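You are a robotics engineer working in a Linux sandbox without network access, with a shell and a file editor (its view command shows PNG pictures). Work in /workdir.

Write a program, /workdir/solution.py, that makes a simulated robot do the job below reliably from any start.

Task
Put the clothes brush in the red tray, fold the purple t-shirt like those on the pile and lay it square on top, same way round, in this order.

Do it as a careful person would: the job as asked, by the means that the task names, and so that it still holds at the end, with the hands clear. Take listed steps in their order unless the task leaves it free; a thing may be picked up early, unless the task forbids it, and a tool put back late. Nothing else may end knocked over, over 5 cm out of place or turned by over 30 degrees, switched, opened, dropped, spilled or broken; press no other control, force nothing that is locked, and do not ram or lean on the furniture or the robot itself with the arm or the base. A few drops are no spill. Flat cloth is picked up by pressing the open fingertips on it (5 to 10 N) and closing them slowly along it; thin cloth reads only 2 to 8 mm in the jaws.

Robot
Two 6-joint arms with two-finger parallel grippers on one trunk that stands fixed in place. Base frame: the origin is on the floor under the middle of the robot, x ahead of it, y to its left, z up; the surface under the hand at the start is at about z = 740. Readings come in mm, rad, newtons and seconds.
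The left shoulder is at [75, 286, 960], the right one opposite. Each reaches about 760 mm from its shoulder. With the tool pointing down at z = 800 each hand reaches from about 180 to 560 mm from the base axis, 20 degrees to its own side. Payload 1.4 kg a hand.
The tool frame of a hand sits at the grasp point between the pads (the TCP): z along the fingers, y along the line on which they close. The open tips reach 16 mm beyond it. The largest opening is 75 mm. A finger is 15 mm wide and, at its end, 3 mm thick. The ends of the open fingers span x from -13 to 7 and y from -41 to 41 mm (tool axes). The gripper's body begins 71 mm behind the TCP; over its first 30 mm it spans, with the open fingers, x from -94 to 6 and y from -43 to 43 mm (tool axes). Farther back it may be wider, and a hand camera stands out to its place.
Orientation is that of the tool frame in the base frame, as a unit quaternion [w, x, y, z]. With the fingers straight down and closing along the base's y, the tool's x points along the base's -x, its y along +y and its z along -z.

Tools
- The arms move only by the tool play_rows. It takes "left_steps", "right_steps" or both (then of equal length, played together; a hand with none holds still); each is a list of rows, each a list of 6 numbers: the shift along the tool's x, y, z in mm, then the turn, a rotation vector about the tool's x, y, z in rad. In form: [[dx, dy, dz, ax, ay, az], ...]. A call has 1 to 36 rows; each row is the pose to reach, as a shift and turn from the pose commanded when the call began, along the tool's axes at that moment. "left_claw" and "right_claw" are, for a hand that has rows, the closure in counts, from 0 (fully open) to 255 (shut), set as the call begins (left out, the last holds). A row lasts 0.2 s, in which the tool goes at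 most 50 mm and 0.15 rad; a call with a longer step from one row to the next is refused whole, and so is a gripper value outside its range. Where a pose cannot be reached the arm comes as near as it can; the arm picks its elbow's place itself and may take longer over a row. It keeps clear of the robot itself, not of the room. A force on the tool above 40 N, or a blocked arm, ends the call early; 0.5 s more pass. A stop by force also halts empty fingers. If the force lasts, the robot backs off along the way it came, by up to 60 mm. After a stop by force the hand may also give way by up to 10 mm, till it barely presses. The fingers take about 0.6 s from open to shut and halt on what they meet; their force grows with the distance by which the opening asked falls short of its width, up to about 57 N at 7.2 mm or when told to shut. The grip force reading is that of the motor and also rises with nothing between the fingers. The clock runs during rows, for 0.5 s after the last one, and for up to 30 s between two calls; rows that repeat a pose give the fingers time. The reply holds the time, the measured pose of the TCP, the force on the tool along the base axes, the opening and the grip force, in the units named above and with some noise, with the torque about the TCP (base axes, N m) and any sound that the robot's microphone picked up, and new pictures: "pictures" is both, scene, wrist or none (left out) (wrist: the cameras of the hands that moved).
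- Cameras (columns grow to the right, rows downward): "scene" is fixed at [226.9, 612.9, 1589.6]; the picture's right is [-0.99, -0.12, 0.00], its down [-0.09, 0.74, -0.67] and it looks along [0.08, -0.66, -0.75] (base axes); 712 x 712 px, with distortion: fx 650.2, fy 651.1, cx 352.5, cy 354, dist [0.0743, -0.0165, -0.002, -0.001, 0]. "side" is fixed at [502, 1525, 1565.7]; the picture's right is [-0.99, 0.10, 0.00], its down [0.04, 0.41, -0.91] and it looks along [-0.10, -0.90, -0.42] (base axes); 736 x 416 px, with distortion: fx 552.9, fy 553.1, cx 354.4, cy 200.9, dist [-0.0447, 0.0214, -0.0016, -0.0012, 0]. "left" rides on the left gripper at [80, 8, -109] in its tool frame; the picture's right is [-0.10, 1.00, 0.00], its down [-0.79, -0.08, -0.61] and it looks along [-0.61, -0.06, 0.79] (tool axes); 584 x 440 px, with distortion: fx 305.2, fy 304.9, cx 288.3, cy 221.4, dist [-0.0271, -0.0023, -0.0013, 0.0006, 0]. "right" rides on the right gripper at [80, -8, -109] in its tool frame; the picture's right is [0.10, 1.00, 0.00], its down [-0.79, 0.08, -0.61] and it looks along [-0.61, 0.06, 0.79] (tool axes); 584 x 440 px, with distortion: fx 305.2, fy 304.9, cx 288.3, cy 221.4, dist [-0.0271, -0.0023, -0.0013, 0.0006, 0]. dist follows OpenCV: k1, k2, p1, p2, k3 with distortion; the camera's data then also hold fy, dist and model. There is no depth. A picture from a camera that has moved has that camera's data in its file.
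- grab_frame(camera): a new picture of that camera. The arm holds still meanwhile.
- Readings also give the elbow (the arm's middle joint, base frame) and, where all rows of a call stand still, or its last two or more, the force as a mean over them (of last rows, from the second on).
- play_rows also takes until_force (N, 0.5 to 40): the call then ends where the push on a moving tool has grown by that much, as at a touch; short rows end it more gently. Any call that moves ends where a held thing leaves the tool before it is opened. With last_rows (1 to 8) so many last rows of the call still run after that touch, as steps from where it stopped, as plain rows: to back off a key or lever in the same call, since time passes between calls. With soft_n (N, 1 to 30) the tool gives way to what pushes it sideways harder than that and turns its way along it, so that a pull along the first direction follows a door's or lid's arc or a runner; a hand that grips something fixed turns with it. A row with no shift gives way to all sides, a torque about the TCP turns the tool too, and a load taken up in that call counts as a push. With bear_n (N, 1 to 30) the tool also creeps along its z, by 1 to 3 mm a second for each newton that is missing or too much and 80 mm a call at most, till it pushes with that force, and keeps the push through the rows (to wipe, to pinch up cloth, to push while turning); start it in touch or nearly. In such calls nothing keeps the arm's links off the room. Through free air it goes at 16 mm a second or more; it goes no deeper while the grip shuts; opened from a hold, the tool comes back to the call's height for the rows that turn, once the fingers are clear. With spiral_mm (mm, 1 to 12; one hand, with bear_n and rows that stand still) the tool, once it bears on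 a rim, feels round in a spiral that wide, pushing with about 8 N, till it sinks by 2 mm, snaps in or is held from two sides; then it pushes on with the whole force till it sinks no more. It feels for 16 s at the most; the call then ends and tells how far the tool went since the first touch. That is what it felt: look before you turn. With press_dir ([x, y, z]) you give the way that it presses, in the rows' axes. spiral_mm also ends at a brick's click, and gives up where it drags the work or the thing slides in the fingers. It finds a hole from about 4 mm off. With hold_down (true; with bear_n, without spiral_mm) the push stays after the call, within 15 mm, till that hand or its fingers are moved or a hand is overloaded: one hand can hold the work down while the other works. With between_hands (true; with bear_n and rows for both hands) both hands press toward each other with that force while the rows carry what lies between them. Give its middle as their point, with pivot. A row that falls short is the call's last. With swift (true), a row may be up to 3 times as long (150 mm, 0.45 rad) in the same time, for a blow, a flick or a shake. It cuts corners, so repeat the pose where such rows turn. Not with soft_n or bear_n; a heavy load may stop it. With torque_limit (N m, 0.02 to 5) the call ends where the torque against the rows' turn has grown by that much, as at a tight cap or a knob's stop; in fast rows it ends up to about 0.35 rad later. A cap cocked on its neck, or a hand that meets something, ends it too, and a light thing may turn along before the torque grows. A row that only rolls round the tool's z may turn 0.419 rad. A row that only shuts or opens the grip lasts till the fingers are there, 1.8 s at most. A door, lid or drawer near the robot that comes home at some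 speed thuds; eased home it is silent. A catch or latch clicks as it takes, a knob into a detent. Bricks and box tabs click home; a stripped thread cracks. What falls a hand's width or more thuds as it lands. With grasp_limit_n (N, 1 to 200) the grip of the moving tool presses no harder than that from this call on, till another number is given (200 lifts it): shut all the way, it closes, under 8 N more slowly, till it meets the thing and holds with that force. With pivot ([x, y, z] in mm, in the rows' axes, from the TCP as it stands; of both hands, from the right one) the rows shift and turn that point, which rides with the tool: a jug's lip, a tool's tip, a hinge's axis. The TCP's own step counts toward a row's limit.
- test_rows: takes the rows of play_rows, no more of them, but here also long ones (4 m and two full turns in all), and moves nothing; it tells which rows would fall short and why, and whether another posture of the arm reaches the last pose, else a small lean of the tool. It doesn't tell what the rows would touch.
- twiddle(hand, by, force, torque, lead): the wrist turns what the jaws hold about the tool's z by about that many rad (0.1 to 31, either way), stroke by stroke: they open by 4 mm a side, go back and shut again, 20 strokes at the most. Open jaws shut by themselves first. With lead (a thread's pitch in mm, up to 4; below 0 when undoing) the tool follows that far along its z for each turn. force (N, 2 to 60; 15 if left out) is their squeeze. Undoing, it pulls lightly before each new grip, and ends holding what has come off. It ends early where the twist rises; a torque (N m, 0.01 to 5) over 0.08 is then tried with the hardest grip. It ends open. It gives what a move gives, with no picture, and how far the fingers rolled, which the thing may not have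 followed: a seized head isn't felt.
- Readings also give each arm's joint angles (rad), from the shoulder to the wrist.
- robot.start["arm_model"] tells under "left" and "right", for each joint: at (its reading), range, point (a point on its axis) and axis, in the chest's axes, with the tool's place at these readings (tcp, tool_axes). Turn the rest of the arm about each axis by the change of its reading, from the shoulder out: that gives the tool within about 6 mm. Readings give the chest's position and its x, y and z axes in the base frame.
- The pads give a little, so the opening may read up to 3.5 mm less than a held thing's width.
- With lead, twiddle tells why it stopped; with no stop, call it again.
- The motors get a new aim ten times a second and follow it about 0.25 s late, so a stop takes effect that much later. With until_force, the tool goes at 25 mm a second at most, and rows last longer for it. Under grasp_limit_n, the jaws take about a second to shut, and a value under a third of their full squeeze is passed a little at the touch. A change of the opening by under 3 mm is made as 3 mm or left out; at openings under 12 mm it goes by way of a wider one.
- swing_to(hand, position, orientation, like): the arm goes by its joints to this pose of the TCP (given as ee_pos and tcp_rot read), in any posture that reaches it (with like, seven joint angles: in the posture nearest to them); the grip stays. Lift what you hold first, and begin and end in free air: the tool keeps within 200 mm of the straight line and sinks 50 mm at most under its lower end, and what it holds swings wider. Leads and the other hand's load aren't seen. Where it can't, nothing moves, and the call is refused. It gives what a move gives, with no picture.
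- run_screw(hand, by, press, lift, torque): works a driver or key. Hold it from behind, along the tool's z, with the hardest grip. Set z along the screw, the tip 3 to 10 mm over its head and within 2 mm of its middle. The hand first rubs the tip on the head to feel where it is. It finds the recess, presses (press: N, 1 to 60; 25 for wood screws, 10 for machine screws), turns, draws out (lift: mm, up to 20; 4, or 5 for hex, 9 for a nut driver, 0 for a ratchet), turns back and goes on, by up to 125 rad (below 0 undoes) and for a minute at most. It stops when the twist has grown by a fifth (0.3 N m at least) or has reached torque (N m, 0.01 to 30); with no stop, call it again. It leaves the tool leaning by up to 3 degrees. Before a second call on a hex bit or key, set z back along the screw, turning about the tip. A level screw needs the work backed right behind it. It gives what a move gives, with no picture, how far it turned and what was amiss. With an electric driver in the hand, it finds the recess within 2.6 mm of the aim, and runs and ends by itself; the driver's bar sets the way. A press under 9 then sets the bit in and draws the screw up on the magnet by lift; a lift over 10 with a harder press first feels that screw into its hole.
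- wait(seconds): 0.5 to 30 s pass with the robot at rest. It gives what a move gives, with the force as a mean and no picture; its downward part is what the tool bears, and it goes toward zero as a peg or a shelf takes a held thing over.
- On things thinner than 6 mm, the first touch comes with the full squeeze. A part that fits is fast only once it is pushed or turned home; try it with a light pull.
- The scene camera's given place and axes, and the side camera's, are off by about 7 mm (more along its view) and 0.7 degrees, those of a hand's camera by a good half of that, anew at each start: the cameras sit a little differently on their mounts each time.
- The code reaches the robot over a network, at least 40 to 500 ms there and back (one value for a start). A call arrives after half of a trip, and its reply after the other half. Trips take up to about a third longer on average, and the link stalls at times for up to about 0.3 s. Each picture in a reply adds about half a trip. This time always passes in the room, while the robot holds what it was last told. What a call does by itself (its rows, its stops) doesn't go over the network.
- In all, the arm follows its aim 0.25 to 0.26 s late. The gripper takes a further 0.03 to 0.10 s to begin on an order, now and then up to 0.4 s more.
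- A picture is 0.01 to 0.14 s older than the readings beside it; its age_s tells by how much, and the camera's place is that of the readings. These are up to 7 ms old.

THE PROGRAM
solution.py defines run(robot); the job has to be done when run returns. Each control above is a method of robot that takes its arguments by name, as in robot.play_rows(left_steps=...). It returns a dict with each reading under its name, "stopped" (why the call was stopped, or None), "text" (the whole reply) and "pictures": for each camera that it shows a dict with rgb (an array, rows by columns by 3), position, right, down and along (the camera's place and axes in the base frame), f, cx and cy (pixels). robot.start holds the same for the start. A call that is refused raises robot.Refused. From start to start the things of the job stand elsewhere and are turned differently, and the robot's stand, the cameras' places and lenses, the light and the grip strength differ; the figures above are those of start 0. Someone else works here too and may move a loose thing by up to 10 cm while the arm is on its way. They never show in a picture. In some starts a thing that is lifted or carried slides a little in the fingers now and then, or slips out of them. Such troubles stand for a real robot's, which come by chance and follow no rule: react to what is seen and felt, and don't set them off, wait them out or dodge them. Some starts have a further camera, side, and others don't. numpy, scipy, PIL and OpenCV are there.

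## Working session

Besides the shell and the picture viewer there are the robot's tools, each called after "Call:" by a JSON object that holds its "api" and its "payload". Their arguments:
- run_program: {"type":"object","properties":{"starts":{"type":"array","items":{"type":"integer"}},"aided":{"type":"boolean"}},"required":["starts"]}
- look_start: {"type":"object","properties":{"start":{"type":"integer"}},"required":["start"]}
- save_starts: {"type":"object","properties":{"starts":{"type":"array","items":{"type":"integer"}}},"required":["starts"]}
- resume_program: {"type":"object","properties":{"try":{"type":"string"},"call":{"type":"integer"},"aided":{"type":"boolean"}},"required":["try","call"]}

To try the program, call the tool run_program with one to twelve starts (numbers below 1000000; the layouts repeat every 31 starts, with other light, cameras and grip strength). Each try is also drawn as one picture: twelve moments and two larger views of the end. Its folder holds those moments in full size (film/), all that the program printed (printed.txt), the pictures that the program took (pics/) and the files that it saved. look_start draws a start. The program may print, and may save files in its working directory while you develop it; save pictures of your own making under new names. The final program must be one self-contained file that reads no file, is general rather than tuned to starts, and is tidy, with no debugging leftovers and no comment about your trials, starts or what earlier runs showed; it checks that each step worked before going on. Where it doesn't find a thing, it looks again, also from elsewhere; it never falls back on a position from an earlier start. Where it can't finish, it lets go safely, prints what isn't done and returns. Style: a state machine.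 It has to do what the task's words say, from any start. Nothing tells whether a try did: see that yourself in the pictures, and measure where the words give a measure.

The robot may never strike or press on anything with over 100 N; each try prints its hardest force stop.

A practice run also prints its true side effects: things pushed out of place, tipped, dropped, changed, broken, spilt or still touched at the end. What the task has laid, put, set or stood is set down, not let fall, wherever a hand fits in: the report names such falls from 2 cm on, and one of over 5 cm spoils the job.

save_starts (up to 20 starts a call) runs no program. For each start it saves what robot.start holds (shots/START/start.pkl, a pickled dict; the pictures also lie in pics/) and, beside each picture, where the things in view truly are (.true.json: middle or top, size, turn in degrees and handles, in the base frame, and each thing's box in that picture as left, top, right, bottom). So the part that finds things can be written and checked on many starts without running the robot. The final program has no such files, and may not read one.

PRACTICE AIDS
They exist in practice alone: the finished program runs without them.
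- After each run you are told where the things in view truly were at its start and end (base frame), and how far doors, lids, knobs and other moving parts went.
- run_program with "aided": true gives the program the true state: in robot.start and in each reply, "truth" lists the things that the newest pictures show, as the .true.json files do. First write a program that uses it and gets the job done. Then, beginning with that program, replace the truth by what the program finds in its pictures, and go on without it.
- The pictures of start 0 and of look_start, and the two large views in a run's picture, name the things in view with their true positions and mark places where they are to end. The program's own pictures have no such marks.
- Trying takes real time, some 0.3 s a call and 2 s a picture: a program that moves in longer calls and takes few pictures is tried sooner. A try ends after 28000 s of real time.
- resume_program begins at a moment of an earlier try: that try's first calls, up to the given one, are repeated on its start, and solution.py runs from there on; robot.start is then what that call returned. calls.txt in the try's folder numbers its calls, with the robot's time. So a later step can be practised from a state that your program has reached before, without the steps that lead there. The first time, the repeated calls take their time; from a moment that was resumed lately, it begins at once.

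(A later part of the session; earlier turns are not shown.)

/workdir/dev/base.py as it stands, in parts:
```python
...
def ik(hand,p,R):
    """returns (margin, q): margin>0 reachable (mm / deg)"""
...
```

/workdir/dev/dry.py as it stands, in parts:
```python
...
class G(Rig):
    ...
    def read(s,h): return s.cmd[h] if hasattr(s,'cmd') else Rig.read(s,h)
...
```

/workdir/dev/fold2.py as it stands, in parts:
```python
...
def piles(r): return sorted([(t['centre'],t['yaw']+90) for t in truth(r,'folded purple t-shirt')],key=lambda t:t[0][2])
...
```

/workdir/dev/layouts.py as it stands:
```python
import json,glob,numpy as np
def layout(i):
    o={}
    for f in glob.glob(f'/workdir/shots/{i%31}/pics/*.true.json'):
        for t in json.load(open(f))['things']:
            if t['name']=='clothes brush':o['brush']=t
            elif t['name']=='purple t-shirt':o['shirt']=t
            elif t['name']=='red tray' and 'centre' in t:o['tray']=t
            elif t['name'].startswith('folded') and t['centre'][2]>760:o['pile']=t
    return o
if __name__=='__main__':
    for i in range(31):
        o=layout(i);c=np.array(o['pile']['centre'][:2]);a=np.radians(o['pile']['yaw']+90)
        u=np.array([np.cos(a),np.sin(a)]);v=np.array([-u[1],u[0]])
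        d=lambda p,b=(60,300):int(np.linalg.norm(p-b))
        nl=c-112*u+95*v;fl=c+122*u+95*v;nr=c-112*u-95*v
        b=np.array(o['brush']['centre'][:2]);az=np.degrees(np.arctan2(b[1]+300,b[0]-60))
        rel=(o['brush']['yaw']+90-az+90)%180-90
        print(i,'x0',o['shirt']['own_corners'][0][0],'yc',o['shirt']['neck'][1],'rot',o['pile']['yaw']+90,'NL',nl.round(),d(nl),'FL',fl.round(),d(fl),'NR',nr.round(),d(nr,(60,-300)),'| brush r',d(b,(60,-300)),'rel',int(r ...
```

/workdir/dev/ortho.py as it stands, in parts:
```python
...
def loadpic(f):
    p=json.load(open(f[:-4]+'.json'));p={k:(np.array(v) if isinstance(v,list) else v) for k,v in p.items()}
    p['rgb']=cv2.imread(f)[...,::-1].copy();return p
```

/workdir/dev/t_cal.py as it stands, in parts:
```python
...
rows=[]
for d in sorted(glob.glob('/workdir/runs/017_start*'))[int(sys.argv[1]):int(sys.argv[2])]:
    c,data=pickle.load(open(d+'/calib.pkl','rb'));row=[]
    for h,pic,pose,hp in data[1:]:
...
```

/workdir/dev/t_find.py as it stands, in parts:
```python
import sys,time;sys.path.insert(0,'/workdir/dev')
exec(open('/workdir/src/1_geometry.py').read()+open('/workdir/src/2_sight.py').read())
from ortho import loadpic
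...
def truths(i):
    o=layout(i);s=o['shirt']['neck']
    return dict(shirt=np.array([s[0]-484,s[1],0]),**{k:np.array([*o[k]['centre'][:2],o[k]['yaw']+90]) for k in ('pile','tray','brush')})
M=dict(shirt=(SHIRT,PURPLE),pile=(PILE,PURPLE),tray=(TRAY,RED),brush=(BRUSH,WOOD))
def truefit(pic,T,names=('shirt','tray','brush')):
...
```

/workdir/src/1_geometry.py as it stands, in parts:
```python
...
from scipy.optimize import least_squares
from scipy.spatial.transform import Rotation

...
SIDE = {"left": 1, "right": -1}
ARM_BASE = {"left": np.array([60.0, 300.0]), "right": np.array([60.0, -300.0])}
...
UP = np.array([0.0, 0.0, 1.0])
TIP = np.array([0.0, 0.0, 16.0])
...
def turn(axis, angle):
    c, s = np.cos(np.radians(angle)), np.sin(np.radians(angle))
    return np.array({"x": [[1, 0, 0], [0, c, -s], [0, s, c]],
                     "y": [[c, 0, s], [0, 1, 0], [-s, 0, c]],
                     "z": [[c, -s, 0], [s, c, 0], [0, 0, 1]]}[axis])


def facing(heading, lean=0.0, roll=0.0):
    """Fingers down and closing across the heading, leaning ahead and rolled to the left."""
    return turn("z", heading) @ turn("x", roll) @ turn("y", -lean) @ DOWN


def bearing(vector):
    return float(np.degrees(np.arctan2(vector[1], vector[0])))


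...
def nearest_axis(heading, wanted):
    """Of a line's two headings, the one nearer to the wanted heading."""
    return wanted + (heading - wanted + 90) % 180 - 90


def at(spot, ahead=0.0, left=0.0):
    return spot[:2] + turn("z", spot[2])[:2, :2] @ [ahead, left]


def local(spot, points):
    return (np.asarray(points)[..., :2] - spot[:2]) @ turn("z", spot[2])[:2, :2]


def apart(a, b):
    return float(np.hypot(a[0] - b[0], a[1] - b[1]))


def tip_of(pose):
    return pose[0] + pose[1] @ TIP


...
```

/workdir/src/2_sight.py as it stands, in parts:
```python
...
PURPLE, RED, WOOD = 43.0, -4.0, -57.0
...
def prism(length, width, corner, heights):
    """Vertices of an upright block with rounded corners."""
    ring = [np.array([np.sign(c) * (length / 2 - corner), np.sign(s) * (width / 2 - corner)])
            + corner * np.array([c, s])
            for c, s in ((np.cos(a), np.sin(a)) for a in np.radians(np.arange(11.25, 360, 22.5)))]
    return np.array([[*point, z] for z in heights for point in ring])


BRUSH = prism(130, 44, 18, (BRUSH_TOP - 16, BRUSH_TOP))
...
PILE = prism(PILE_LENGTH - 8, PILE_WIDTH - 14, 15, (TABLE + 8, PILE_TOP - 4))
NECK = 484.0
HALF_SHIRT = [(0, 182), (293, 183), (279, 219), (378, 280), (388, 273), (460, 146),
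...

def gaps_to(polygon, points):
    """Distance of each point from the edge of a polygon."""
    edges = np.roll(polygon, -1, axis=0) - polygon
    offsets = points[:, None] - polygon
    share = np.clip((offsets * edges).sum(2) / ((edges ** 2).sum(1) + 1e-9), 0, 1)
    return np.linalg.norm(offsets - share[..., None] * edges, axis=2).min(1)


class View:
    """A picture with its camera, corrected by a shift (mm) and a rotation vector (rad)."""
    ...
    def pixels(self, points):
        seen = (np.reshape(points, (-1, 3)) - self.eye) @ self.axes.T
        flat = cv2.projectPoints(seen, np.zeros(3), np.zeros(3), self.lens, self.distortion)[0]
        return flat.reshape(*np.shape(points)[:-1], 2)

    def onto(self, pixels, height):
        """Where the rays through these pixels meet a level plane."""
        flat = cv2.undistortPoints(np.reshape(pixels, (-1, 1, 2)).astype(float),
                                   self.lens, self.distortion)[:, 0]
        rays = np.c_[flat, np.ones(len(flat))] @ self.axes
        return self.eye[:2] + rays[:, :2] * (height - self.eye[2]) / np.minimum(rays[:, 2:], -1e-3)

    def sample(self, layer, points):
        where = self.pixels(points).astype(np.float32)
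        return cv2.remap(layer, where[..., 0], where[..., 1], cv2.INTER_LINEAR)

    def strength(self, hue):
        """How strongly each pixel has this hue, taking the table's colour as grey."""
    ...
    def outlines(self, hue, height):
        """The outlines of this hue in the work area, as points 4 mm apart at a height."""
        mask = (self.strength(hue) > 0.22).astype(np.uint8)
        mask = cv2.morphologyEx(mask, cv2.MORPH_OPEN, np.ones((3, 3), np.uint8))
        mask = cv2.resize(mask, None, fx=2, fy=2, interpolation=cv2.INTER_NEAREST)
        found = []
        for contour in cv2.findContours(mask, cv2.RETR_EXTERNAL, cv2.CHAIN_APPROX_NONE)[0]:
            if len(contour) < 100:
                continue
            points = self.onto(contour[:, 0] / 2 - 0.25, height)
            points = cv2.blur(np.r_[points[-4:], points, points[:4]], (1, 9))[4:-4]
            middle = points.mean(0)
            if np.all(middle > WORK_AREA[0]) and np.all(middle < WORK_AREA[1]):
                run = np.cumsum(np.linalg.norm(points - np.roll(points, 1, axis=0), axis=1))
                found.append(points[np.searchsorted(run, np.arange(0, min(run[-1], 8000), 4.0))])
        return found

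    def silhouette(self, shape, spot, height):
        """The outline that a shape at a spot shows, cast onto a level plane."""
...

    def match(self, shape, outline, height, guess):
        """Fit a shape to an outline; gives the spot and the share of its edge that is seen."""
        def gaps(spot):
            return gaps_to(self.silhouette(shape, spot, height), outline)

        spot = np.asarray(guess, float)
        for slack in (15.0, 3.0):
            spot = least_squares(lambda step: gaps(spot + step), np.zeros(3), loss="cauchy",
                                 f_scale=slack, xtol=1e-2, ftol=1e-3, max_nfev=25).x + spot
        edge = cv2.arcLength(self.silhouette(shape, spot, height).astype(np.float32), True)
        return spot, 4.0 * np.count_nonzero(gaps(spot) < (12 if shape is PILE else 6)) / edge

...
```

View /workdir/view/a.png

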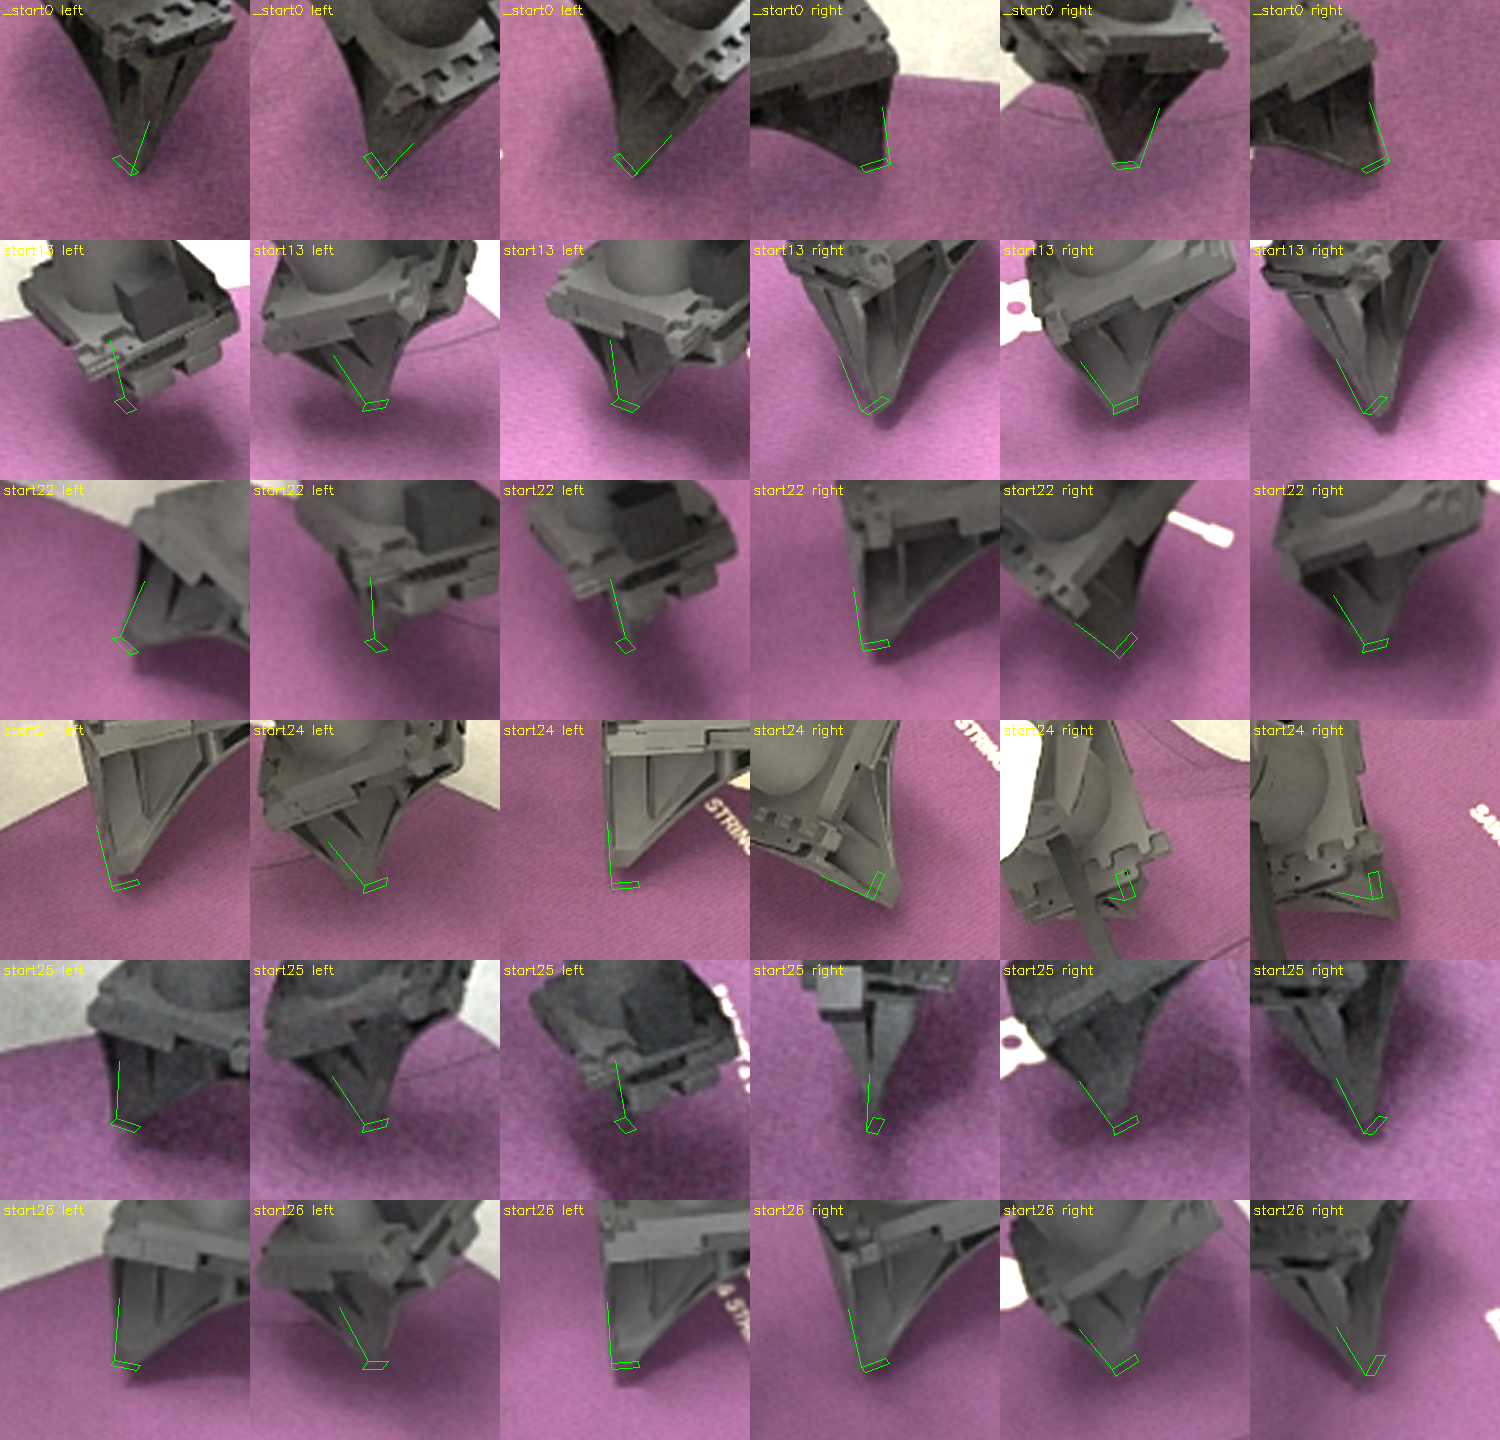

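Call:
{"api": "save_starts", "payload": {"starts": [1016,1047,1078,1109,1012,1043,1014,1045,1000,1031,1005,1036,1017,1048,1018,1049,1022,1053,1004,1035]}}

```text
shots/1016: start.pkl, pics/000_scene.true.json, pics/000_right.true.json, pics/000_left.true.json, pics/000_side.true.json
shots/1047: start.pkl, pics/000_scene.true.json, pics/000_right.true.json, pics/000_left.true.json, pics/000_side.true.json
shots/1078: start.pkl, pics/000_scene.true.json, pics/000_right.true.json, pics/000_left.true.json, pics/000_side.true.json
shots/1109: start.pkl, pics/000_scene.true.json, pics/000_right.true.json, pics/000_left.true.json, pics/000_side.true.json
shots/1012: start.pkl, pics/000_scene.true.json, pics/000_right.true.json, pics/000_left.true.json, pics/000_side.true.json
shots/1043: start.pkl, pics/000_scene.true.json, pics/000_right.true.json, pics/000_left.true.json, pics/000_side.true.json
shots/1014: start.pkl, pics/000_scene.true.json, pics/000_right.true.json, pics/000_left.true.json, pics/000_side.true.json
shots/1045: start.pkl, pics/000_scene.true.json, pics/000_right.true.json, pics/000_left.true.json, pics/000_side.true.json
shots/1000: start.pkl, pics/000_scene.true.json, pics/000_right.true.json, pics/000_left.true.json, pics/000_side.true.json
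shots/1031: start.pkl, pics/000_scene.true.json, pics/000_right.true.json, pics/000_left.true.json, pics/000_side.true.json
shots/1005: start.pkl, pics/000_scene.true.json, pics/000_right.true.json, pics/000_left.true.json, pics/000_side.true.json
shots/1036: start.pkl, pics/000_scene.true.json, pics/000_right.true.json, pics/000_left.true.json, pics/000_side.true.json
shots/1017: start.pkl, pics/000_scene.true.json, pics/000_right.true.json, pics/000_left.true.json, pics/000_side.true.json
shots/1048: start.pkl, pics/000_scene.true.json, pics/000_right.true.json, pics/000_left.true.json, pics/000_side.true.json
shots/1018: start.pkl, pics/000_scene.true.json, pics/000_right.true.json, pics/000_left.true.json, pics/000_side.true.json
shots/1049: start.pkl, pics/000_scene.true.json, pics/000_right.true.json, pics/000_left.true.json, pics/000_side.true.json
shots/1022: start.pkl, pics/000_scene.true.json, pics/000_right.true.json, pics/000_left.true.json, pics/000_side.true.json
shots/1053: start.pkl, pics/000_scene.true.json, pics/000_right.true.json, pics/000_left.true.json, pics/000_side.true.json
shots/1004: start.pkl, pics/000_scene.true.json, pics/000_right.true.json, pics/000_left.true.json, pics/000_side.true.json
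shots/1035: start.pkl, pics/000_scene.true.json, pics/000_right.true.json, pics/000_left.true.json, pics/000_side.true.json
```

Call:
{"api": "save_starts", "payload": {"starts": [1140,1171,1202,1074,1105,1076,1107,1062,1093,1084,1115,992,993,994,995,996,997,998,999,1001]}}

```text
shots/1140: start.pkl, pics/000_scene.true.json, pics/000_right.true.json, pics/000_left.true.json, pics/000_side.true.json
shots/1171: start.pkl, pics/000_scene.true.json, pics/000_right.true.json, pics/000_left.true.json, pics/000_side.true.json
shots/1202: start.pkl, pics/000_scene.true.json, pics/000_right.true.json, pics/000_left.true.json, pics/000_side.true.json
shots/1074: start.pkl, pics/000_scene.true.json, pics/000_right.true.json, pics/000_left.true.json, pics/000_side.true.json
shots/1105: start.pkl, pics/000_scene.true.json, pics/000_right.true.json, pics/000_left.true.json, pics/000_side.true.json
shots/1076: start.pkl, pics/000_scene.true.json, pics/000_right.true.json, pics/000_left.true.json, pics/000_side.true.json
shots/1107: start.pkl, pics/000_scene.true.json, pics/000_right.true.json, pics/000_left.true.json, pics/000_side.true.json
shots/1062: start.pkl, pics/000_scene.true.json, pics/000_right.true.json, pics/000_left.true.json, pics/000_side.true.json
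shots/1093: start.pkl, pics/000_scene.true.json, pics/000_right.true.json, pics/000_left.true.json, pics/000_side.true.json
shots/1084: start.pkl, pics/000_scene.true.json, pics/000_right.true.json, pics/000_left.true.json, pics/000_side.true.json
shots/1115: start.pkl, pics/000_scene.true.json, pics/000_right.true.json, pics/000_left.true.json, pics/000_side.true.json
shots/992: start.pkl, pics/000_scene.true.json, pics/000_right.true.json, pics/000_left.true.json, pics/000_side.true.json
shots/993: start.pkl, pics/000_scene.true.json, pics/000_right.true.json, pics/000_left.true.json, pics/000_side.true.json
shots/994: start.pkl, pics/000_scene.true.json, pics/000_right.true.json, pics/000_left.true.json, pics/000_side.true.json
shots/995: start.pkl, pics/000_scene.true.json, pics/000_right.true.json, pics/000_left.true.json, pics/000_side.true.json
shots/996: start.pkl, pics/000_scene.true.json, pics/000_right.true.json, pics/000_left.true.json, pics/000_side.true.json
shots/997: start.pkl, pics/000_scene.true.json, pics/000_right.true.json, pics/000_left.true.json, pics/000_side.true.json
shots/998: start.pkl, pics/000_scene.true.json, pics/000_right.true.json, pics/000_left.true.json, pics/000_side.true.json
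shots/999: start.pkl, pics/000_scene.true.json, pics/000_right.true.json, pics/000_left.true.json, pics/000_side.true.json
shots/1001: start.pkl, pics/000_scene.true.json, pics/000_right.true.json, pics/000_left.true.json, pics/000_side.true.json
```

```bash
cd /workdir/dev; cat > t_frame.py <<'E'
from t_find import *
import os,json
for n in sorted(map(int,os.listdir('/workdir/shots')),key=lambda n:(n%31,n)):
    pic=loadpic(f'/workdir/shots/{n}/pics/000_scene.png');T=truths(n);v=View(pic,np.zeros(6));out=[]
    th=json.load(open(f'/workdir/shots/{n}/pics/000_scene.true.json'))['things'];b=[t for t in th if t['name']=='clothes brush']
    same=(not b) or apart(b[0]['centre'],T['brush'])<2
    for k,(sh,hue) in M.items():
        P=sh@turn('z',T[k][2]).T+[*T[k][:2],0];px=v.pixels(P);f=np.mean(np.all((px>2)&(px<709),axis=1))
        if f<1:out.append(f'{k} {f:.2f}')
    if out or not same or n>31: print(n%31,n,v.eye.round(),round(pic['f']),out,'' if same else 'OTHER LAYOUT',len(pic['rgb']))
E
python3 t_frame.py
```

```text
0 992 [ 700. 1042. 1578.] 799 []  712
1 993 [ 556.  818. 1398.] 584 []  712
2 994 [ 626.  709. 1387.] 559 []  712
3 995 [ 276.  698. 1450.] 669 []  712
4 996 [ 305.  581. 1647.] 664 []  712
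5 997 [ 345.  788. 1500.] 630 []  712
6 998 [ 641. 1409. 1787.] 951 []  712
7 999 [ 564.  810. 1408.] 551 []  712
8 1000 [ 689.  583. 1645.] 499 []  712
8 1031 [ 643.  676. 1569.] 530 []  712
8 1062 [ 526.  749. 1510.] 596 []  712
8 1093 [ 756. -659. 1609.] 629 []  712
9 1001 [ 146. -808. 1873.] 814 []  712
12 1004 [-119. -618. 1470.] 676 ['pile 0.75']  712
12 1035 [ 554.  605. 1552.] 569 []  712
13 1005 [ 134.  673. 1470.] 673 []  712
13 1036 [ 649.  970. 1661.] 855 []  712
20 1012 [ 400. 1317. 1985.] 951 []  712
20 1043 [ 763. -607. 1541.] 603 []  712
20 1074 [ 640.  552. 1646.] 535 []  712
20 1105 [ 527. -532. 1685.] 564 []  712
22 1014 [ 615. -753. 1481.] 778 ['pile 0.78']  712
22 1045 [ 720.  695. 1949.] 783 []  712
22 1076 [ 460. 1077. 1598.] 951 []  712
22 1107 [ 742. -464. 1642.] 594 []  712
24 24 [ 115. -480. 1667.] 799 ['pile 0.53']  712
24 1016 [ 321.  828. 1407.] 657 []  712
24 1047 [ 702.  789. 1385.] 570 []  712
24 1078 [ 243.  638. 1612.] 620 []  712
24 1109 [ 550.  825. 1399.] 619 []  712
24 1140 [ 747. 1048. 1632.] 873 []  712
24 1171 [ 708.  710. 1490.] 555 []  712
24 1202 [ 511. 1014. 1744.] 941 []  712
25 1017 [ 520.  763. 1425.] 562 []  712
25 1048 [ 602.  502. 1704.] 492 []  712
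26 1018 [ 148. -850. 2015.] 819 []  712
26 1049 [ 454.  760. 1419.] 614 []  712
30 1022 [ 661.  605. 1525.] 530 []  712
30 1053 [ 354.  464. 1702.] 666 []  712
30 1084 [ 291.  615. 1558.] 682 []  712
30 1115 [ 571.  773. 1892.] 854 []  712
```

```bash
cd /workdir/src; python3 - <<'E'
s=open('2_sight.py').read()
i=s.index('    def match(self')
s=s[:i]+'''    def in_frame(self, points, height):
        where = self.pixels(np.c_[points, np.full(len(points), height)])
        return np.all((where > 3) & (where < np.array(self.picture["rgb"].shape[1::-1]) - 4), axis=1)

    def match(self, shape, outline, height, guess):
        """Fit a shape to an outline; gives the spot and the share of its edge that bears it out."""
        spot = np.asarray(guess, float)
        for slack in (15.0, 3.0):
            spot = spot + least_squares(
                lambda step: gaps_to(self.silhouette(shape, spot + step, height), outline), np.zeros(3),
                loss="cauchy", f_scale=slack, xtol=1e-2, ftol=1e-3, max_nfev=25).x
        edge = evenly(self.silhouette(shape, spot, height))
        shown = edge[self.in_frame(edge, height)]
        met = cKDTree(outline).query(shown)[0] < (12 if shape is PILE else 7)
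        return spot, met.sum() / max(len(shown), 0.55 * len(edge))

    def find(self, shape, hue, need, hint=None):
        """The spot of a thing of known shape and hue, or None if too little of its edge shows."""
        height = shape[:, 2].mean()
        full = cv2.contourArea(cv2.convexHull(shape[:, :2].astype(np.float32)))
        best, self.share = None, need
        for outline in self.outlines(hue, height):
            moments = cv2.moments(outline.astype(np.float32))
            guesses = [] if hint is None or cKDTree(outline).query(hint[:2])[0] > 250 else [hint]
            whole = self.in_frame(outline, height)
            if 0.3 * full < moments["m00"] < 2.2 * full:
                middle = np.array([moments["m10"], moments["m01"]]) / moments["m00"]
                heading = bearing((moments["mu20"] - moments["mu02"], 2 * moments["mu11"])) / 2
                guess = np.r_[middle - 0.8 * shape[:, :2].mean(0), 0 if hue == PURPLE else heading]
                guesses.append(guess)
                if not whole.all():
                    guesses.append(guess + np.r_[0.5 * (outline[~whole].mean(0) - middle), 0])
            for guess in guesses if whole.sum() > 20 else ():
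                spot, share = self.match(shape, outline[whole], height, guess)
                if share > self.share:
                    best, self.share = spot, share
        return best

    def find_fingertips(self, pose):
        """The pixel of the shut fingers' end in front of the shirt, or None."""
        tip, search, size = tip_of(pose), 38, 17
        sight = (tip - self.eye) / np.linalg.norm(tip - self.eye)
        across = np.cross(sight, UP) / np.linalg.norm(np.cross(sight, UP))
        plane = np.array([across, np.cross(sight, across)])
        ticks = np.arange(-search - size, search + size + 1.0)
        purple = self.sample(self.strength(PURPLE), tip + np.stack(np.meshgrid(ticks, ticks), -1) @ plane)
        wedge = np.zeros((2 * size + 1,) * 2, np.float32)
        corners = (FINGERS - TIP) @ pose[1].T @ plane.T + size
        cv2.fillConvexPoly(wedge, cv2.convexHull(np.round(corners * 16).astype(np.int32)), 1.0, shift=4)
        misfit = cv2.matchTemplate(np.clip((0.34 - purple) / 0.2, 0, 1).astype(np.float32),
                                   cv2.GaussianBlur(wedge, (0, 0), 1.2), cv2.TM_SQDIFF) / wedge.size
        least, _, where, _ = cv2.minMaxLoc(misfit)
        self.share = least
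        return self.pixels(tip + (np.array(where) - search) @ plane) if least < 0.04 else None
'''
s=s.replace('''                run = np.cumsum(np.linalg.norm(points - np.roll(points, 1, axis=0), axis=1))
                found.append(points[np.searchsorted(run, np.arange(0, min(run[-1], 8000), 4.0))])
''','''                found.append(evenly(points))
''')
s=s.replace('''def gaps_to(''','''def evenly(polygon):
    """Points 4 mm apart along a polygon's edge."""
    ring = np.r_[polygon, polygon[:1]]
    run = np.r_[0, np.cumsum(np.linalg.norm(np.diff(ring, axis=0), axis=1))]
    marks = np.arange(0, min(run[-1], 8000), 4.0)
    return np.c_[np.interp(marks, run, ring[:, 0]), np.interp(marks, run, ring[:, 1])]


def gaps_to(''')
s=s.replace('''NECK = 484.0''','''FINGERS = np.array([(x, side * y, z) for xs, y, z in (((7, -7), 3, 16), ((8, -38), 13, -29))
                    for x in xs for side in (1, -1)], float)
NECK = 484.0''')
open('2_sight.py','w').write(s)
s=open('1_geometry.py').read()
s=s.replace("from scipy.spatial.transform","from scipy.spatial import cKDTree\nfrom scipy.spatial.transform")
open('1_geometry.py','w').write(s)
E
cat > ../dev/t_tip.py <<'E'
import sys,pickle,glob
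exec(open('/workdir/src/1_geometry.py').read()+open('/workdir/src/2_sight.py').read().replace('least < 0.04','least < 1'))
np.set_printoptions(precision=0,suppress=True)
for d in sorted(glob.glob('/workdir/runs/017_start*')):
    c,data=pickle.load(open(d+'/calib.pkl','rb'));out=[]
    for h,pic,pose,hp in data[1:]:
        v=View(pic,c);t=tip_of(pose);px=v.find_fingertips(pose);e=v.onto(px,t[2])[0]-t[:2]
        s=(v.eye-t)@pose[1];q=s[:2]*87/-s[2];m=max(q[0]-6,-94-q[0],abs(q[1])-43)
        out.append('%4.0f %4.0f (%.3f m%3.0f)'%(*e,v.share,min(m,999)))
    print(d[-7:],' | '.join(out))
E
python3 ../dev/t_tip.py; cat > ../dev/t_pile.py <<'E'
from t_find import *
import glob,pickle,os
items=[]
for d in sorted(glob.glob('/workdir/runs/017_start*')):
    c,data=pickle.load(open(d+'/calib.pkl','rb'));items.append((int(d.split('start')[1]),data[0][1],c))
for n in sorted(map(int,os.listdir('/workdir/shots'))):
    pic=loadpic(f'/workdir/shots/{n}/pics/000_scene.png');v=View(pic,np.zeros(6))
    if v.find(PILE,PURPLE,.84) is not None: items.append((n,pic,truefit(pic,truths(n))))
pickle.dump(items,open('/tmp/piles.pkl','wb'))
for n,pic,c in items:
    v=View(pic,c);T=truths(n);s=v.find(PILE,PURPLE,.3);b=v.find(BRUSH,WOOD,.3);print(n,v.eye.round(),(np.r_[local(T['pile'],s),s[2]-T['pile'][2]]).round(),round(v.share,2),'brush',(b-T['brush'])[:2].round(),round(nearest_axis(b[2]-T['brush'][2],0)))
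E
cd ../dev; python3 t_pile.py
```

```text
_start0   -3   -7 (0.016 m 61) |   -1   -4 (0.009 m 31) |   -3   -2 (0.010 m 80) |    6   -6 (0.014 m 71) |    7  -13 (0.025 m 76) |    5    1 (0.008 m103)
start13    6    2 (0.062 m 24) |   -1    6 (0.009 m 58) |    3    3 (0.010 m 52) |    5    3 (0.015 m 81) |    0    1 (0.009 m 64) |    5    2 (0.014 m 74)
start22    5    6 (0.006 m 70) |   -1    7 (0.024 m 48) |   -0   10 (0.028 m 46) |    0    5 (0.007 m 77) |   -3    2 (0.006 m 33) |    0    3 (0.010 m 68)
start24    5    9 (0.010 m136) |   -2    6 (0.011 m 57) |    7   14 (0.012 m108) |    4   -9 (0.007 m 45) |    1  -10 (0.050 m  5) |    0  -13 (0.008 m 14)
start25    6    6 (0.006 m 70) |    1    9 (0.011 m 69) |    2    5 (0.042 m 29) |    3   14 (0.012 m113) |   -1   15 (0.008 m 79) |   -1   14 (0.019 m 93)
start26    5    4 (0.006 m122) |    2    8 (0.007 m 61) |    3    4 (0.007 m117) |    1    4 (0.008 m 95) |   -1    6 (0.005 m 50) |   -3    4 (0.007 m 75)
start29   -3   -5 (0.009 m107) |   -2   -9 (0.015 m 77) |   -6   -4 (0.013 m110) |    0  -17 (0.030 m 30) |   -1  -14 (0.017 m153) |   -3  -16 (0.022 m 78)
start31   -5   -4 (0.005 m 68) |   -3   -3 (0.004 m 30) |   -5   -2 (0.005 m 73) |    6   -3 (0.008 m 76) |    3  -11 (0.038 m 32) |   -6    3 (0.073 m 34)
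_start5    7  -10 (0.026 m 72) |    8  -19 (0.027 m108) |    8  -13 (0.023 m 84) |    4   -9 (0.013 m 83) |    1   -8 (0.010 m116) |    1  -10 (0.021 m100)
_start6   -0   -8 (0.006 m 70) |   -4   -7 (0.007 m 63) |   -3   -7 (0.007 m 78) |    4  -11 (0.006 m 78) |    1   -8 (0.037 m 45) |    1   -1 (0.098 m 43)
_start7   -1  -23 (0.032 m 84) |   -1  -31 (0.013 m 64) |   -2  -30 (0.031 m 88) |    4  -14 (0.060 m 67) |    3  -21 (0.054 m125) |    5  -20 (0.077 m 45)
_start8    0   12 (0.011 m 89) |   -2    5 (0.017 m107) |   -2   12 (0.018 m 40) |    0    8 (0.014 m 87) |   -2    7 (0.013 m 29) |   -3    8 (0.013 m 69)
0 [ 218.  618. 1592.] [-6. -2.  0.] 1.0 brush [-0.  2.] 3
13 [ 273. -967. 1928.] [-4.  1. -1.] 1.0 brush [ 1. -1.] 0
22 [ 671. -476. 1668.] [ 1. -1.  2.] 1.0 brush [ 1. -1.] 0
24 [ 119. -478. 1659.] [-6. -2.  2.] 1.0 brush [ 0. -0.] -1
25 [   99. -1316.  2176.] [-2. -1.  0.] 1.0 brush [ 0. -1.] -1
26 [  -41. -1095.  2240.] [-8.  0. -1.] 1.0 brush [ 1. -1.] 0
29 [ 608.  736. 1364.] [13. -3. -1.] 1.0 brush [1. 2.] 1
31 [ 368.  489. 1717.] [-6. -1. -0.] 1.0 brush [0. 1.] 2
5 [ 270.  833. 1416.] [-0. -3. -0.] 1.0 brush [0. 1.] -3
6 [ 705.  420. 1737.] [ 4. -1. -0.] 1.0 brush [1. 1.] 1
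7 [ 461.  820. 1430.] [ 4. -4. -1.] 1.0 brush [ 0. -0.] -2
8 [  674. -1014.  1725.] [-2.  1.  1.] 1.0 brush [ 1. -0.] 0
4 [ 406.  705. 2013.] [-3.  1. -1.] 1.0 brush [-0.  1.] -1
6 [ 706.  421. 1737.] [ 3. -1. -0.] 1.0 brush [0. 1.] 1
8 [  674. -1014.  1725.] [-2.  1.  1.] 1.0 brush [ 1. -0.] 0
22 [ 671. -476. 1668.] [ 4. -1.  1.] 1.0 brush [ 1. -1.] 0
999 [ 570.  804. 1401.] [ 8. -5. -1.] 1.0 brush [0. 0.] -2
1004 [-114. -626. 1462.] [-12.  -1.  -0.] 1.0 brush [-0. -0.] 0
1043 [ 760. -603. 1538.] [ 1. -1.  3.] 1.0 brush [ 1. -0.] 0
1045 [ 720.  694. 1956.] [ 2. -0. -0.] 1.0 brush [0. 1.] -1
1047 [ 706.  788. 1383.] [ 6. -3. -1.] 1.0 brush [1. 1.] -1
1048 [ 604.  498. 1704.] [-6. -3. -0.] 1.0 brush [ 0. -0.] 0
1053 [ 350.  460. 1697.] [ 2. -3. -1.] 1.0 brush [-0.  1.] 0
1105 [ 527. -526. 1690.] [-0. -1.  1.] 1.0 brush [ 1. -1.] 0
1107 [ 739. -459. 1641.] [ 3. -1.  2.] 1.0 brush [ 1. -1.] 0
```

```bash
cd /workdir/dev; cat > t_tip2.py <<'E'
import sys,pickle,glob
exec(open('/workdir/src/1_geometry.py').read()+open('/workdir/src/2_sight.py').read().replace('least < 0.04','least < 1'))
rows=[]
for n,k in ((7,1),(7,5),(5,2),(29,4),(0,5),(25,5)):
    c,data=pickle.load(open(f'/workdir/runs/017_start{n}/calib.pkl','rb'))
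    h,pic,pose,hp=data[k];v=View(pic,c);tip=tip_of(pose)
    sight = (tip - v.eye) / np.linalg.norm(tip - v.eye);across = np.cross(sight, UP) / np.linalg.norm(np.cross(sight, UP));plane = np.array([across, np.cross(sight, across)])
    t=np.arange(-50,50,.4);G=tip+np.stack(np.meshgrid(t,t),-1)@plane
    rgb=v.sample(pic['rgb'],G)[...,::-1];P=v.sample(v.strength(PURPLE),G);raw=v.sample(np.ascontiguousarray(v.tint@turn('z',43)[:2,0].astype(np.float32)),G)
    g=lambda a:np.dstack([np.clip(a*400,0,255).astype(np.uint8)]*3)
    ims=[np.clip(rgb*1.8,0,255).astype(np.uint8),g(P),g(raw)]
    hull=cv2.convexHull((((FINGERS-TIP)@pose[1].T@plane.T+50)/.4).astype(np.int32))
    for im in ims:cv2.polylines(im,[hull],True,(0,255,0),1)
    rows.append(np.vstack(ims))
cv2.imwrite('/workdir/view/a.png',np.hstack(rows))
E
python3 t_tip2.py
```

```text
(no output)
```

View /workdir/view/a.png

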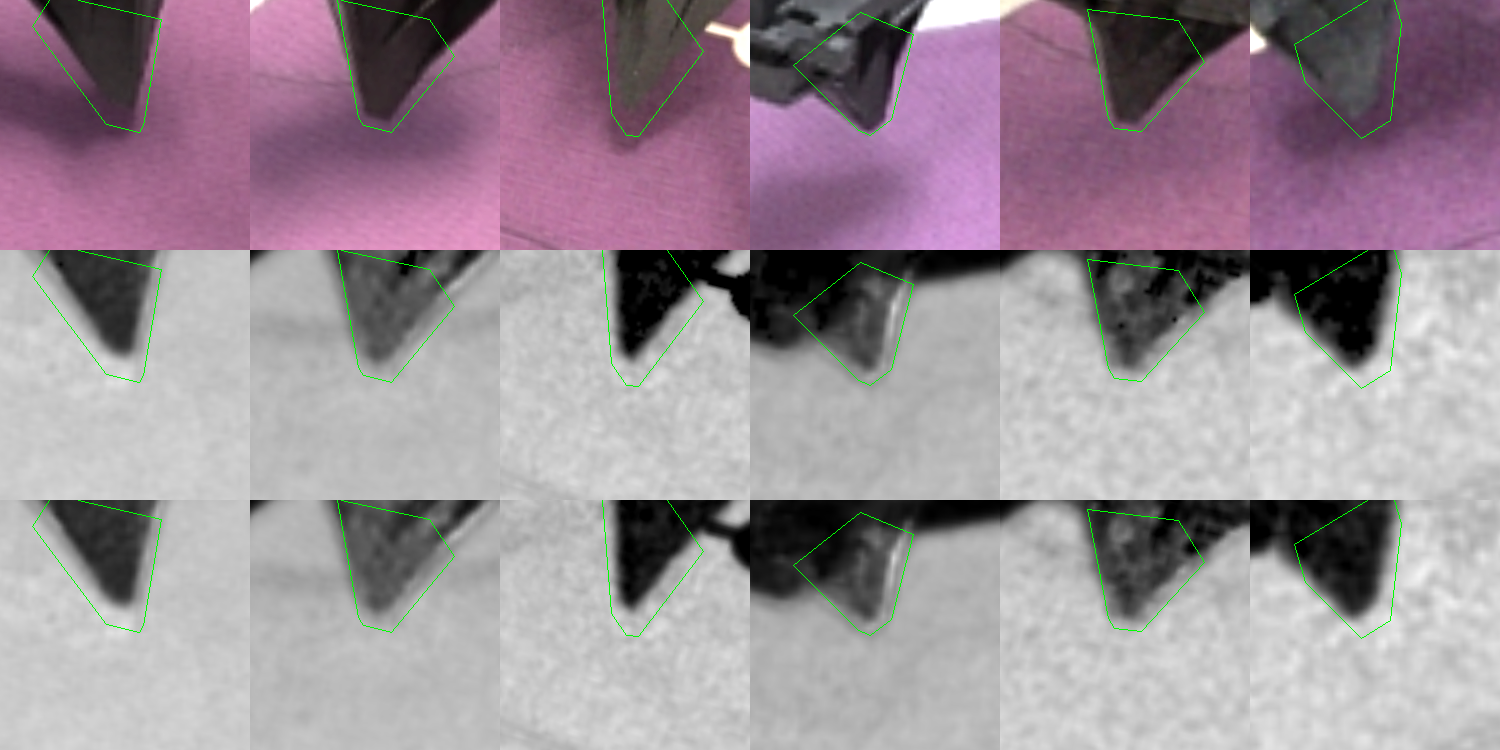

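```bash
cd /workdir/dev; cat > t_tip3.py <<'E'
import sys,pickle,glob
exec(open('/workdir/src/1_geometry.py').read()+open('/workdir/src/2_sight.py').read())
D=[(d[-7:],*pickle.load(open(d+'/calib.pkl','rb'))) for d in sorted(glob.glob('/workdir/runs/017_start*'))]
def det(v,pose,mode,F):
    tip, search, size = tip_of(pose), 38, 17
    sight = (tip - v.eye) / np.linalg.norm(tip - v.eye)
    across = np.cross(sight, UP) / np.linalg.norm(np.cross(sight, UP));plane = np.array([across, np.cross(sight, across)])
    ticks = np.arange(-search - size, search + size + 1.0);G=tip + np.stack(np.meshgrid(ticks, ticks), -1) @ plane
    rgb=v.sample(v.picture['rgb'].astype(np.float32),G);s=v.sample(v.strength(PURPLE),G)
    pur=np.median(rgb[s>.4],axis=0);ref=np.median(s[s>.35])
    lum=rgb.mean(2)/pur.mean()
    if mode==0: cover=np.clip((.75-s/ref)/.4,0,1)
    elif mode==1: cover=np.clip((.6-lum*s/ref)/.4,0,1)
    elif mode==2: cover=np.clip((.7-np.sqrt(np.minimum(lum,1))*s/ref)/.4,0,1)
    elif mode==3: cover=np.clip((.9-s/ref)/.35,0,1)
    elif mode==4: cover=np.clip((.8-np.sqrt(np.minimum(lum,1))*s/ref)/.4,0,1)
    wedge = np.zeros((2 * size + 1,) * 2, np.float32)
    corners = (F - TIP) @ pose[1].T @ plane.T + size
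    cv2.fillConvexPoly(wedge, cv2.convexHull(np.round(corners * 16).astype(np.int32)), 1.0, shift=4)
    misfit = cv2.matchTemplate(cover.astype(np.float32),cv2.GaussianBlur(wedge, (0, 0), 1.5), cv2.TM_SQDIFF) / wedge.size
    least, _, where, _ = cv2.minMaxLoc(misfit);return np.array(where)-search,least
def fing(a,b,c,d): return np.array([(x, side * y, z) for xs, y, z in (((a, -a), b, 16), ((7, c), d, -29)) for x in xs for side in (1, -1)], float)
V=[[(View(pic,c),pose) for h,pic,pose,hp in data[1:]] for n,c,data in D]
for F in ((7,3,-38,13),(6,2,-34,11),(5,1.5,-32,10)):
  for mode in range(5):
    R=np.array([[(*e,l) for e,l in (det(v,p,mode,fing(*F)) for v,p in row)] for row in V]).reshape(-1,3,3)
    ok=R[...,2]<.04;E=np.where(ok[...,None],R[...,:2],np.nan);m=np.nanmean(E,1)
    print(F,mode,'ok',ok.sum(),'fit %.4f'%np.median(R[...,2]),'bias',np.nanmean(m,0).round(1),'arm sd',np.nanstd(m,0).round(1),'within',np.nanstd(E-m[:,None],(0,1)).round(1))
E
python3 t_tip3.py 2>/dev/null
```

```text
(7, 3, -38, 13) 0 ok 66 fit 0.0094 bias [ 0.  -4.6] arm sd [2.9 4.5] within [2.1 1.8]
(7, 3, -38, 13) 1 ok 68 fit 0.0092 bias [ 0.1 -2.2] arm sd [2.8 4. ] within [1.9 1.9]
(7, 3, -38, 13) 2 ok 68 fit 0.0059 bias [ 0.1 -2.8] arm sd [2.7 4. ] within [1.9 1.7]
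(7, 3, -38, 13) 3 ok 68 fit 0.0064 bias [-0.  -2.2] arm sd [2.8 4.1] within [1.6 1.6]
(7, 3, -38, 13) 4 ok 68 fit 0.0070 bias [ 0.1 -1.2] arm sd [2.8 3.9] within [1.6 1.8]
(6, 2, -34, 11) 0 ok 66 fit 0.0071 bias [-0.  -2.8] arm sd [2.9 4.2] within [1.8 1.7]
(6, 2, -34, 11) 1 ok 68 fit 0.0077 bias [ 0.1 -0.5] arm sd [2.8 3.9] within [1.6 1.8]
(6, 2, -34, 11) 2 ok 68 fit 0.0059 bias [ 0.1 -1.2] arm sd [2.8 3.8] within [1.5 1.7]
(6, 2, -34, 11) 3 ok 68 fit 0.0092 bias [-0.  -0.7] arm sd [2.8 4. ] within [1.3 1.7]
(6, 2, -34, 11) 4 ok 68 fit 0.0090 bias [0.1 0.4] arm sd [2.8 3.8] within [1.3 1.9]
(5, 1.5, -32, 10) 0 ok 66 fit 0.0108 bias [ 0.1 -1.6] arm sd [3.  4.2] within [1.5 1.7]
(5, 1.5, -32, 10) 1 ok 66 fit 0.0118 bias [0.2 0.7] arm sd [2.8 3.8] within [1.3 1.9]
(5, 1.5, -32, 10) 2 ok 67 fit 0.0103 bias [ 0.1 -0.1] arm sd [2.8 3.8] within [1.4 1.7]
(5, 1.5, -32, 10) 3 ok 68 fit 0.0144 bias [0.1 0.6] arm sd [2.9 3.9] within [1.2 1.8]
(5, 1.5, -32, 10) 4 ok 68 fit 0.0141 bias [0.2 1.7] arm sd [2.8 3.7] within [1.2 1.9]
```

```bash
cd /workdir/dev; cat > t_pile2.py <<'E'
from t_find import *
import pickle
items=pickle.load(open('/tmp/piles.pkl','rb'));data=[]
h=PILE[:,2].mean()
for n,pic,c in items:
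    v=View(pic,c);T=truths(n)['pile'];o=np.concatenate(v.outlines(PURPLE,h));o=o[v.in_frame(o,h)];o=o[gaps_to(v.silhouette(PILE,T,h),o)<25];data.append((n,v,T,o))
def shape(p):
    L,W,corner,z0,z1,tap,ox,oy=p;s=prism(L,W,corner,(z0,z1));s[:,1]*=1+tap*s[:,0]/122/100;return s+[ox,oy,0]
def ev(S):
    E=[]
    for n,v,T,o in data:
        s,sh=v.match(S,o,h,T+[5,5,0]);E.append(np.r_[local(T,s),s[2]-T[2],sh])
    E=np.array(E);print(' mean',E.mean(0).round(2),'sd',E.std(0).round(2),'max',abs(E).max(0).round(1),'minshare',E[:,3].min().round(2))
ev(PILE)
for fix in (0,1):
  def full(p): return np.r_[p[:5],p[5:] if not fix else (p[5],0,0)]
  r=least_squares(lambda p:np.concatenate([gaps_to(v.silhouette(shape(full(p)),T,h),o) for n,v,T,o in data]),[236,201,15,748,777,3,0,0],loss='soft_l1',f_scale=3,diff_step=None)
  print(full(r.x).round(1),np.sqrt(np.mean(r.fun**2)));ev(shape(full(r.x)))
hb=BRUSH[:,2].mean();B=[]
for n,pic,c in items:
    v=View(pic,c);T=truths(n)['brush'];o=np.concatenate(v.outlines(WOOD,hb));B.append((v,T,o[gaps_to(v.silhouette(BRUSH,T,hb),o)<12]))
r=least_squares(lambda p:np.concatenate([gaps_to(v.silhouette(prism(*p[:3],p[3:]),T,hb),o) for v,T,o in B]),[130,44,18,758,774],loss='soft_l1',f_scale=2);print(r.x.round(1))
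S=prism(*r.x[:3],r.x[3:]);E=np.array([v.match(S,o,hb,T+[2,2,2])[0]-T for v,T,o in B]);print(E.mean(0),E.std(0))
E
python3 t_pile2.py
```

```text
 mean [-1.27 -1.36  0.06  0.9 ] sd [4.84 1.59 1.23 0.06] max [12.   5.1  3.5  1. ] minshare 0.7
[ 2.275e+02  2.010e+02  3.900e+01  7.476e+02  7.778e+02  2.700e+00
 -1.600e+00 -7.000e-01] 4.129738719150042
 mean [-0.24 -0.08 -1.    0.95] sd [2.52 1.22 0.78 0.05] max [6.7 3.  3.6 1. ] minshare 0.79
[226.8 200.3  37.8 748.  778.5   1.9   0.    0. ] 4.290079135380172
 mean [-1.63 -0.48 -1.01  0.95] sd [2.63 1.03 0.75 0.05] max [8.6 2.7 3.5 1. ] minshare 0.79
[129.4  43.7  20.4 754.9 775.3]
[ 0.57578896  0.03168985 -0.13537582] [0.32660023 0.6707367  0.56811758]
```

```bash
cd /workdir/dev; cat > t_park.py <<'E'
from t_find import *
import os
from base import ik
def chain(hand,heading,r,z,lean=10):
    b=np.r_[ARM_BASE[hand],heading];p=np.r_[at(b,r),z];R=facing(heading,lean);m,q,_=ik(hand,p,R)
    up=np.pi/2-q[1];W=p-44.1*R[:,0]-166.4*R[:,2]
    pts=np.array([[*at(b,0),860],[*at(b,20),960],[*at(b,20+264*np.cos(up)),960+264*np.sin(up)],W-74*R[:,2],p-44*R[:,0]]);return pts,m
print(chain('left',0,270,930))
for n in sorted(map(int,os.listdir('/workdir/shots')),key=lambda n:(n%31,n)):
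    import json;eye=np.array(json.load(open(f'/workdir/shots/{n}/pics/000_scene.json'))['position']);h='left' if eye[1]>0 else 'right'
    G=np.array([(x,y,750) for x in range(190,700,60) for y in range(-560,500,60)],float);D=G-eye;D/=np.linalg.norm(D,axis=1)[:,None];out=[]
    for r,z in ((270,930),(400,900)):
      for hd in (60,70,80,90,100,115,130,145):
        pts,m=chain(h,SIDE[h]*hd,r,z);P=np.concatenate([np.linspace(a,b,7) for a,b in zip(pts,pts[1:])])-eye
        d=np.linalg.norm(np.cross(P[:,None],D[None]),axis=2).min(0);out.append('%3d'%(d<55).sum())
      out.append('|')
    if eye[0]<420:print('%4d'%n,eye.round(),' '.join(out))
E
python3 t_park.py
```

```text
(array([[  60.        ,  300.        ,  860.        ],
       [  80.        ,  300.        ,  960.        ],
       [  84.43899855,  300.        , 1223.96267784],
       [ 331.685     ,  300.        , 1174.40566846],
       [ 373.33154113,  300.        ,  937.64051982]]), np.float64(33.12387800543762))
   0 [ 227.  613. 1590.]   5   0   0   0   0   0   0   0 |   6   0   0   0   0   0   0   0 |
   1 [ 351.  977. 1819.]   5   0   0   0   0   0   0   0 |   6   0   0   0   0   0   0   0 |
 995 [ 276.  698. 1450.]   6   0   0   0   0   0   0   0 |   9   0   0   0   0   0   0   0 |
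   4 [ 409.  700. 2006.]   1   0   0   0   0   0   0   0 |   0   0   0   0   0   0   0   0 |
 996 [ 305.  581. 1647.]   1   0   0   0   0   0   0   0 |   1   0   0   0   0   0   0   0 |
   5 [ 263.  834. 1419.]  16   1   0   0   0   0   0   0 |  28   3   0   0   0   0   0   0 |
 997 [ 345.  788. 1500.]   2   0   0   0   0   0   0   0 |   4   0   0   0   0   0   0   0 |
1001 [ 146. -808. 1873.]  15   6   0   0   0   0   0   0 |  18   9   1   0   0   0   0   0 |
  11 [ 213.  718. 1467.]  15   4   0   0   0   0   0   0 |  20   4   0   0   0   0   0   0 |
1004 [-119. -618. 1470.] 121 127 120 111  92  62  52  50 |  62  67  54  51  38  17   5   1 |
  13 [ 273. -971. 1926.]  10   3   0   0   0   0   0   0 |  14   4   0   0   0   0   0   0 |
1005 [ 134.  673. 1470.]  37  18   2   0   0   0   0   0 |  36  17   2   0   0   0   0   0 |
1012 [ 400. 1317. 1985.]   5   1   0   0   0   0   0   0 |  10   2   0   0   0   0   0   0 |
  24 [ 115. -480. 1667.]  12   6   1   0   0   0   0   0 |  11   5   1   0   0   0   0   0 |
1016 [ 321.  828. 1407.]   5   0   0   0   0   0   0   0 |  11   0   0   0   0   0   0   0 |
1078 [ 243.  638. 1612.]   5   0   0   0   0   0   0   0 |   5   0   0   0   0   0   0   0 |
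  25 [  112. -1314.  2167.]  19   9   0   0   0   0   0   0 |  27  15   5   0   0   0   0   0 |
  26 [  -36. -1105.  2243.]  23  18  11   0   0   0   0   0 |  24  19  10   0   0   0   0   0 |
1018 [ 148. -850. 2015.]  14   6   0   0   0   0   0   0 |  15   9   1   0   0   0   0   0 |
  27 [ 411.  715. 1594.]   1   0   0   0   0   0   0   0 |   0   0   0   0   0   0   0   0 |
  28 [ 387.  694. 1525.]   1   0   0   0   0   0   0   0 |   0   0   0   0   0   0   0   0 |
1053 [ 354.  464. 1702.]   0   0   0   0   0   0   0   0 |   0   0   0   0   0   0   0   0 |
1084 [ 291.  615. 1558.]   2   0   0   0   0   0   0   0 |   2   0   0   0   0   0   0   0 |
```

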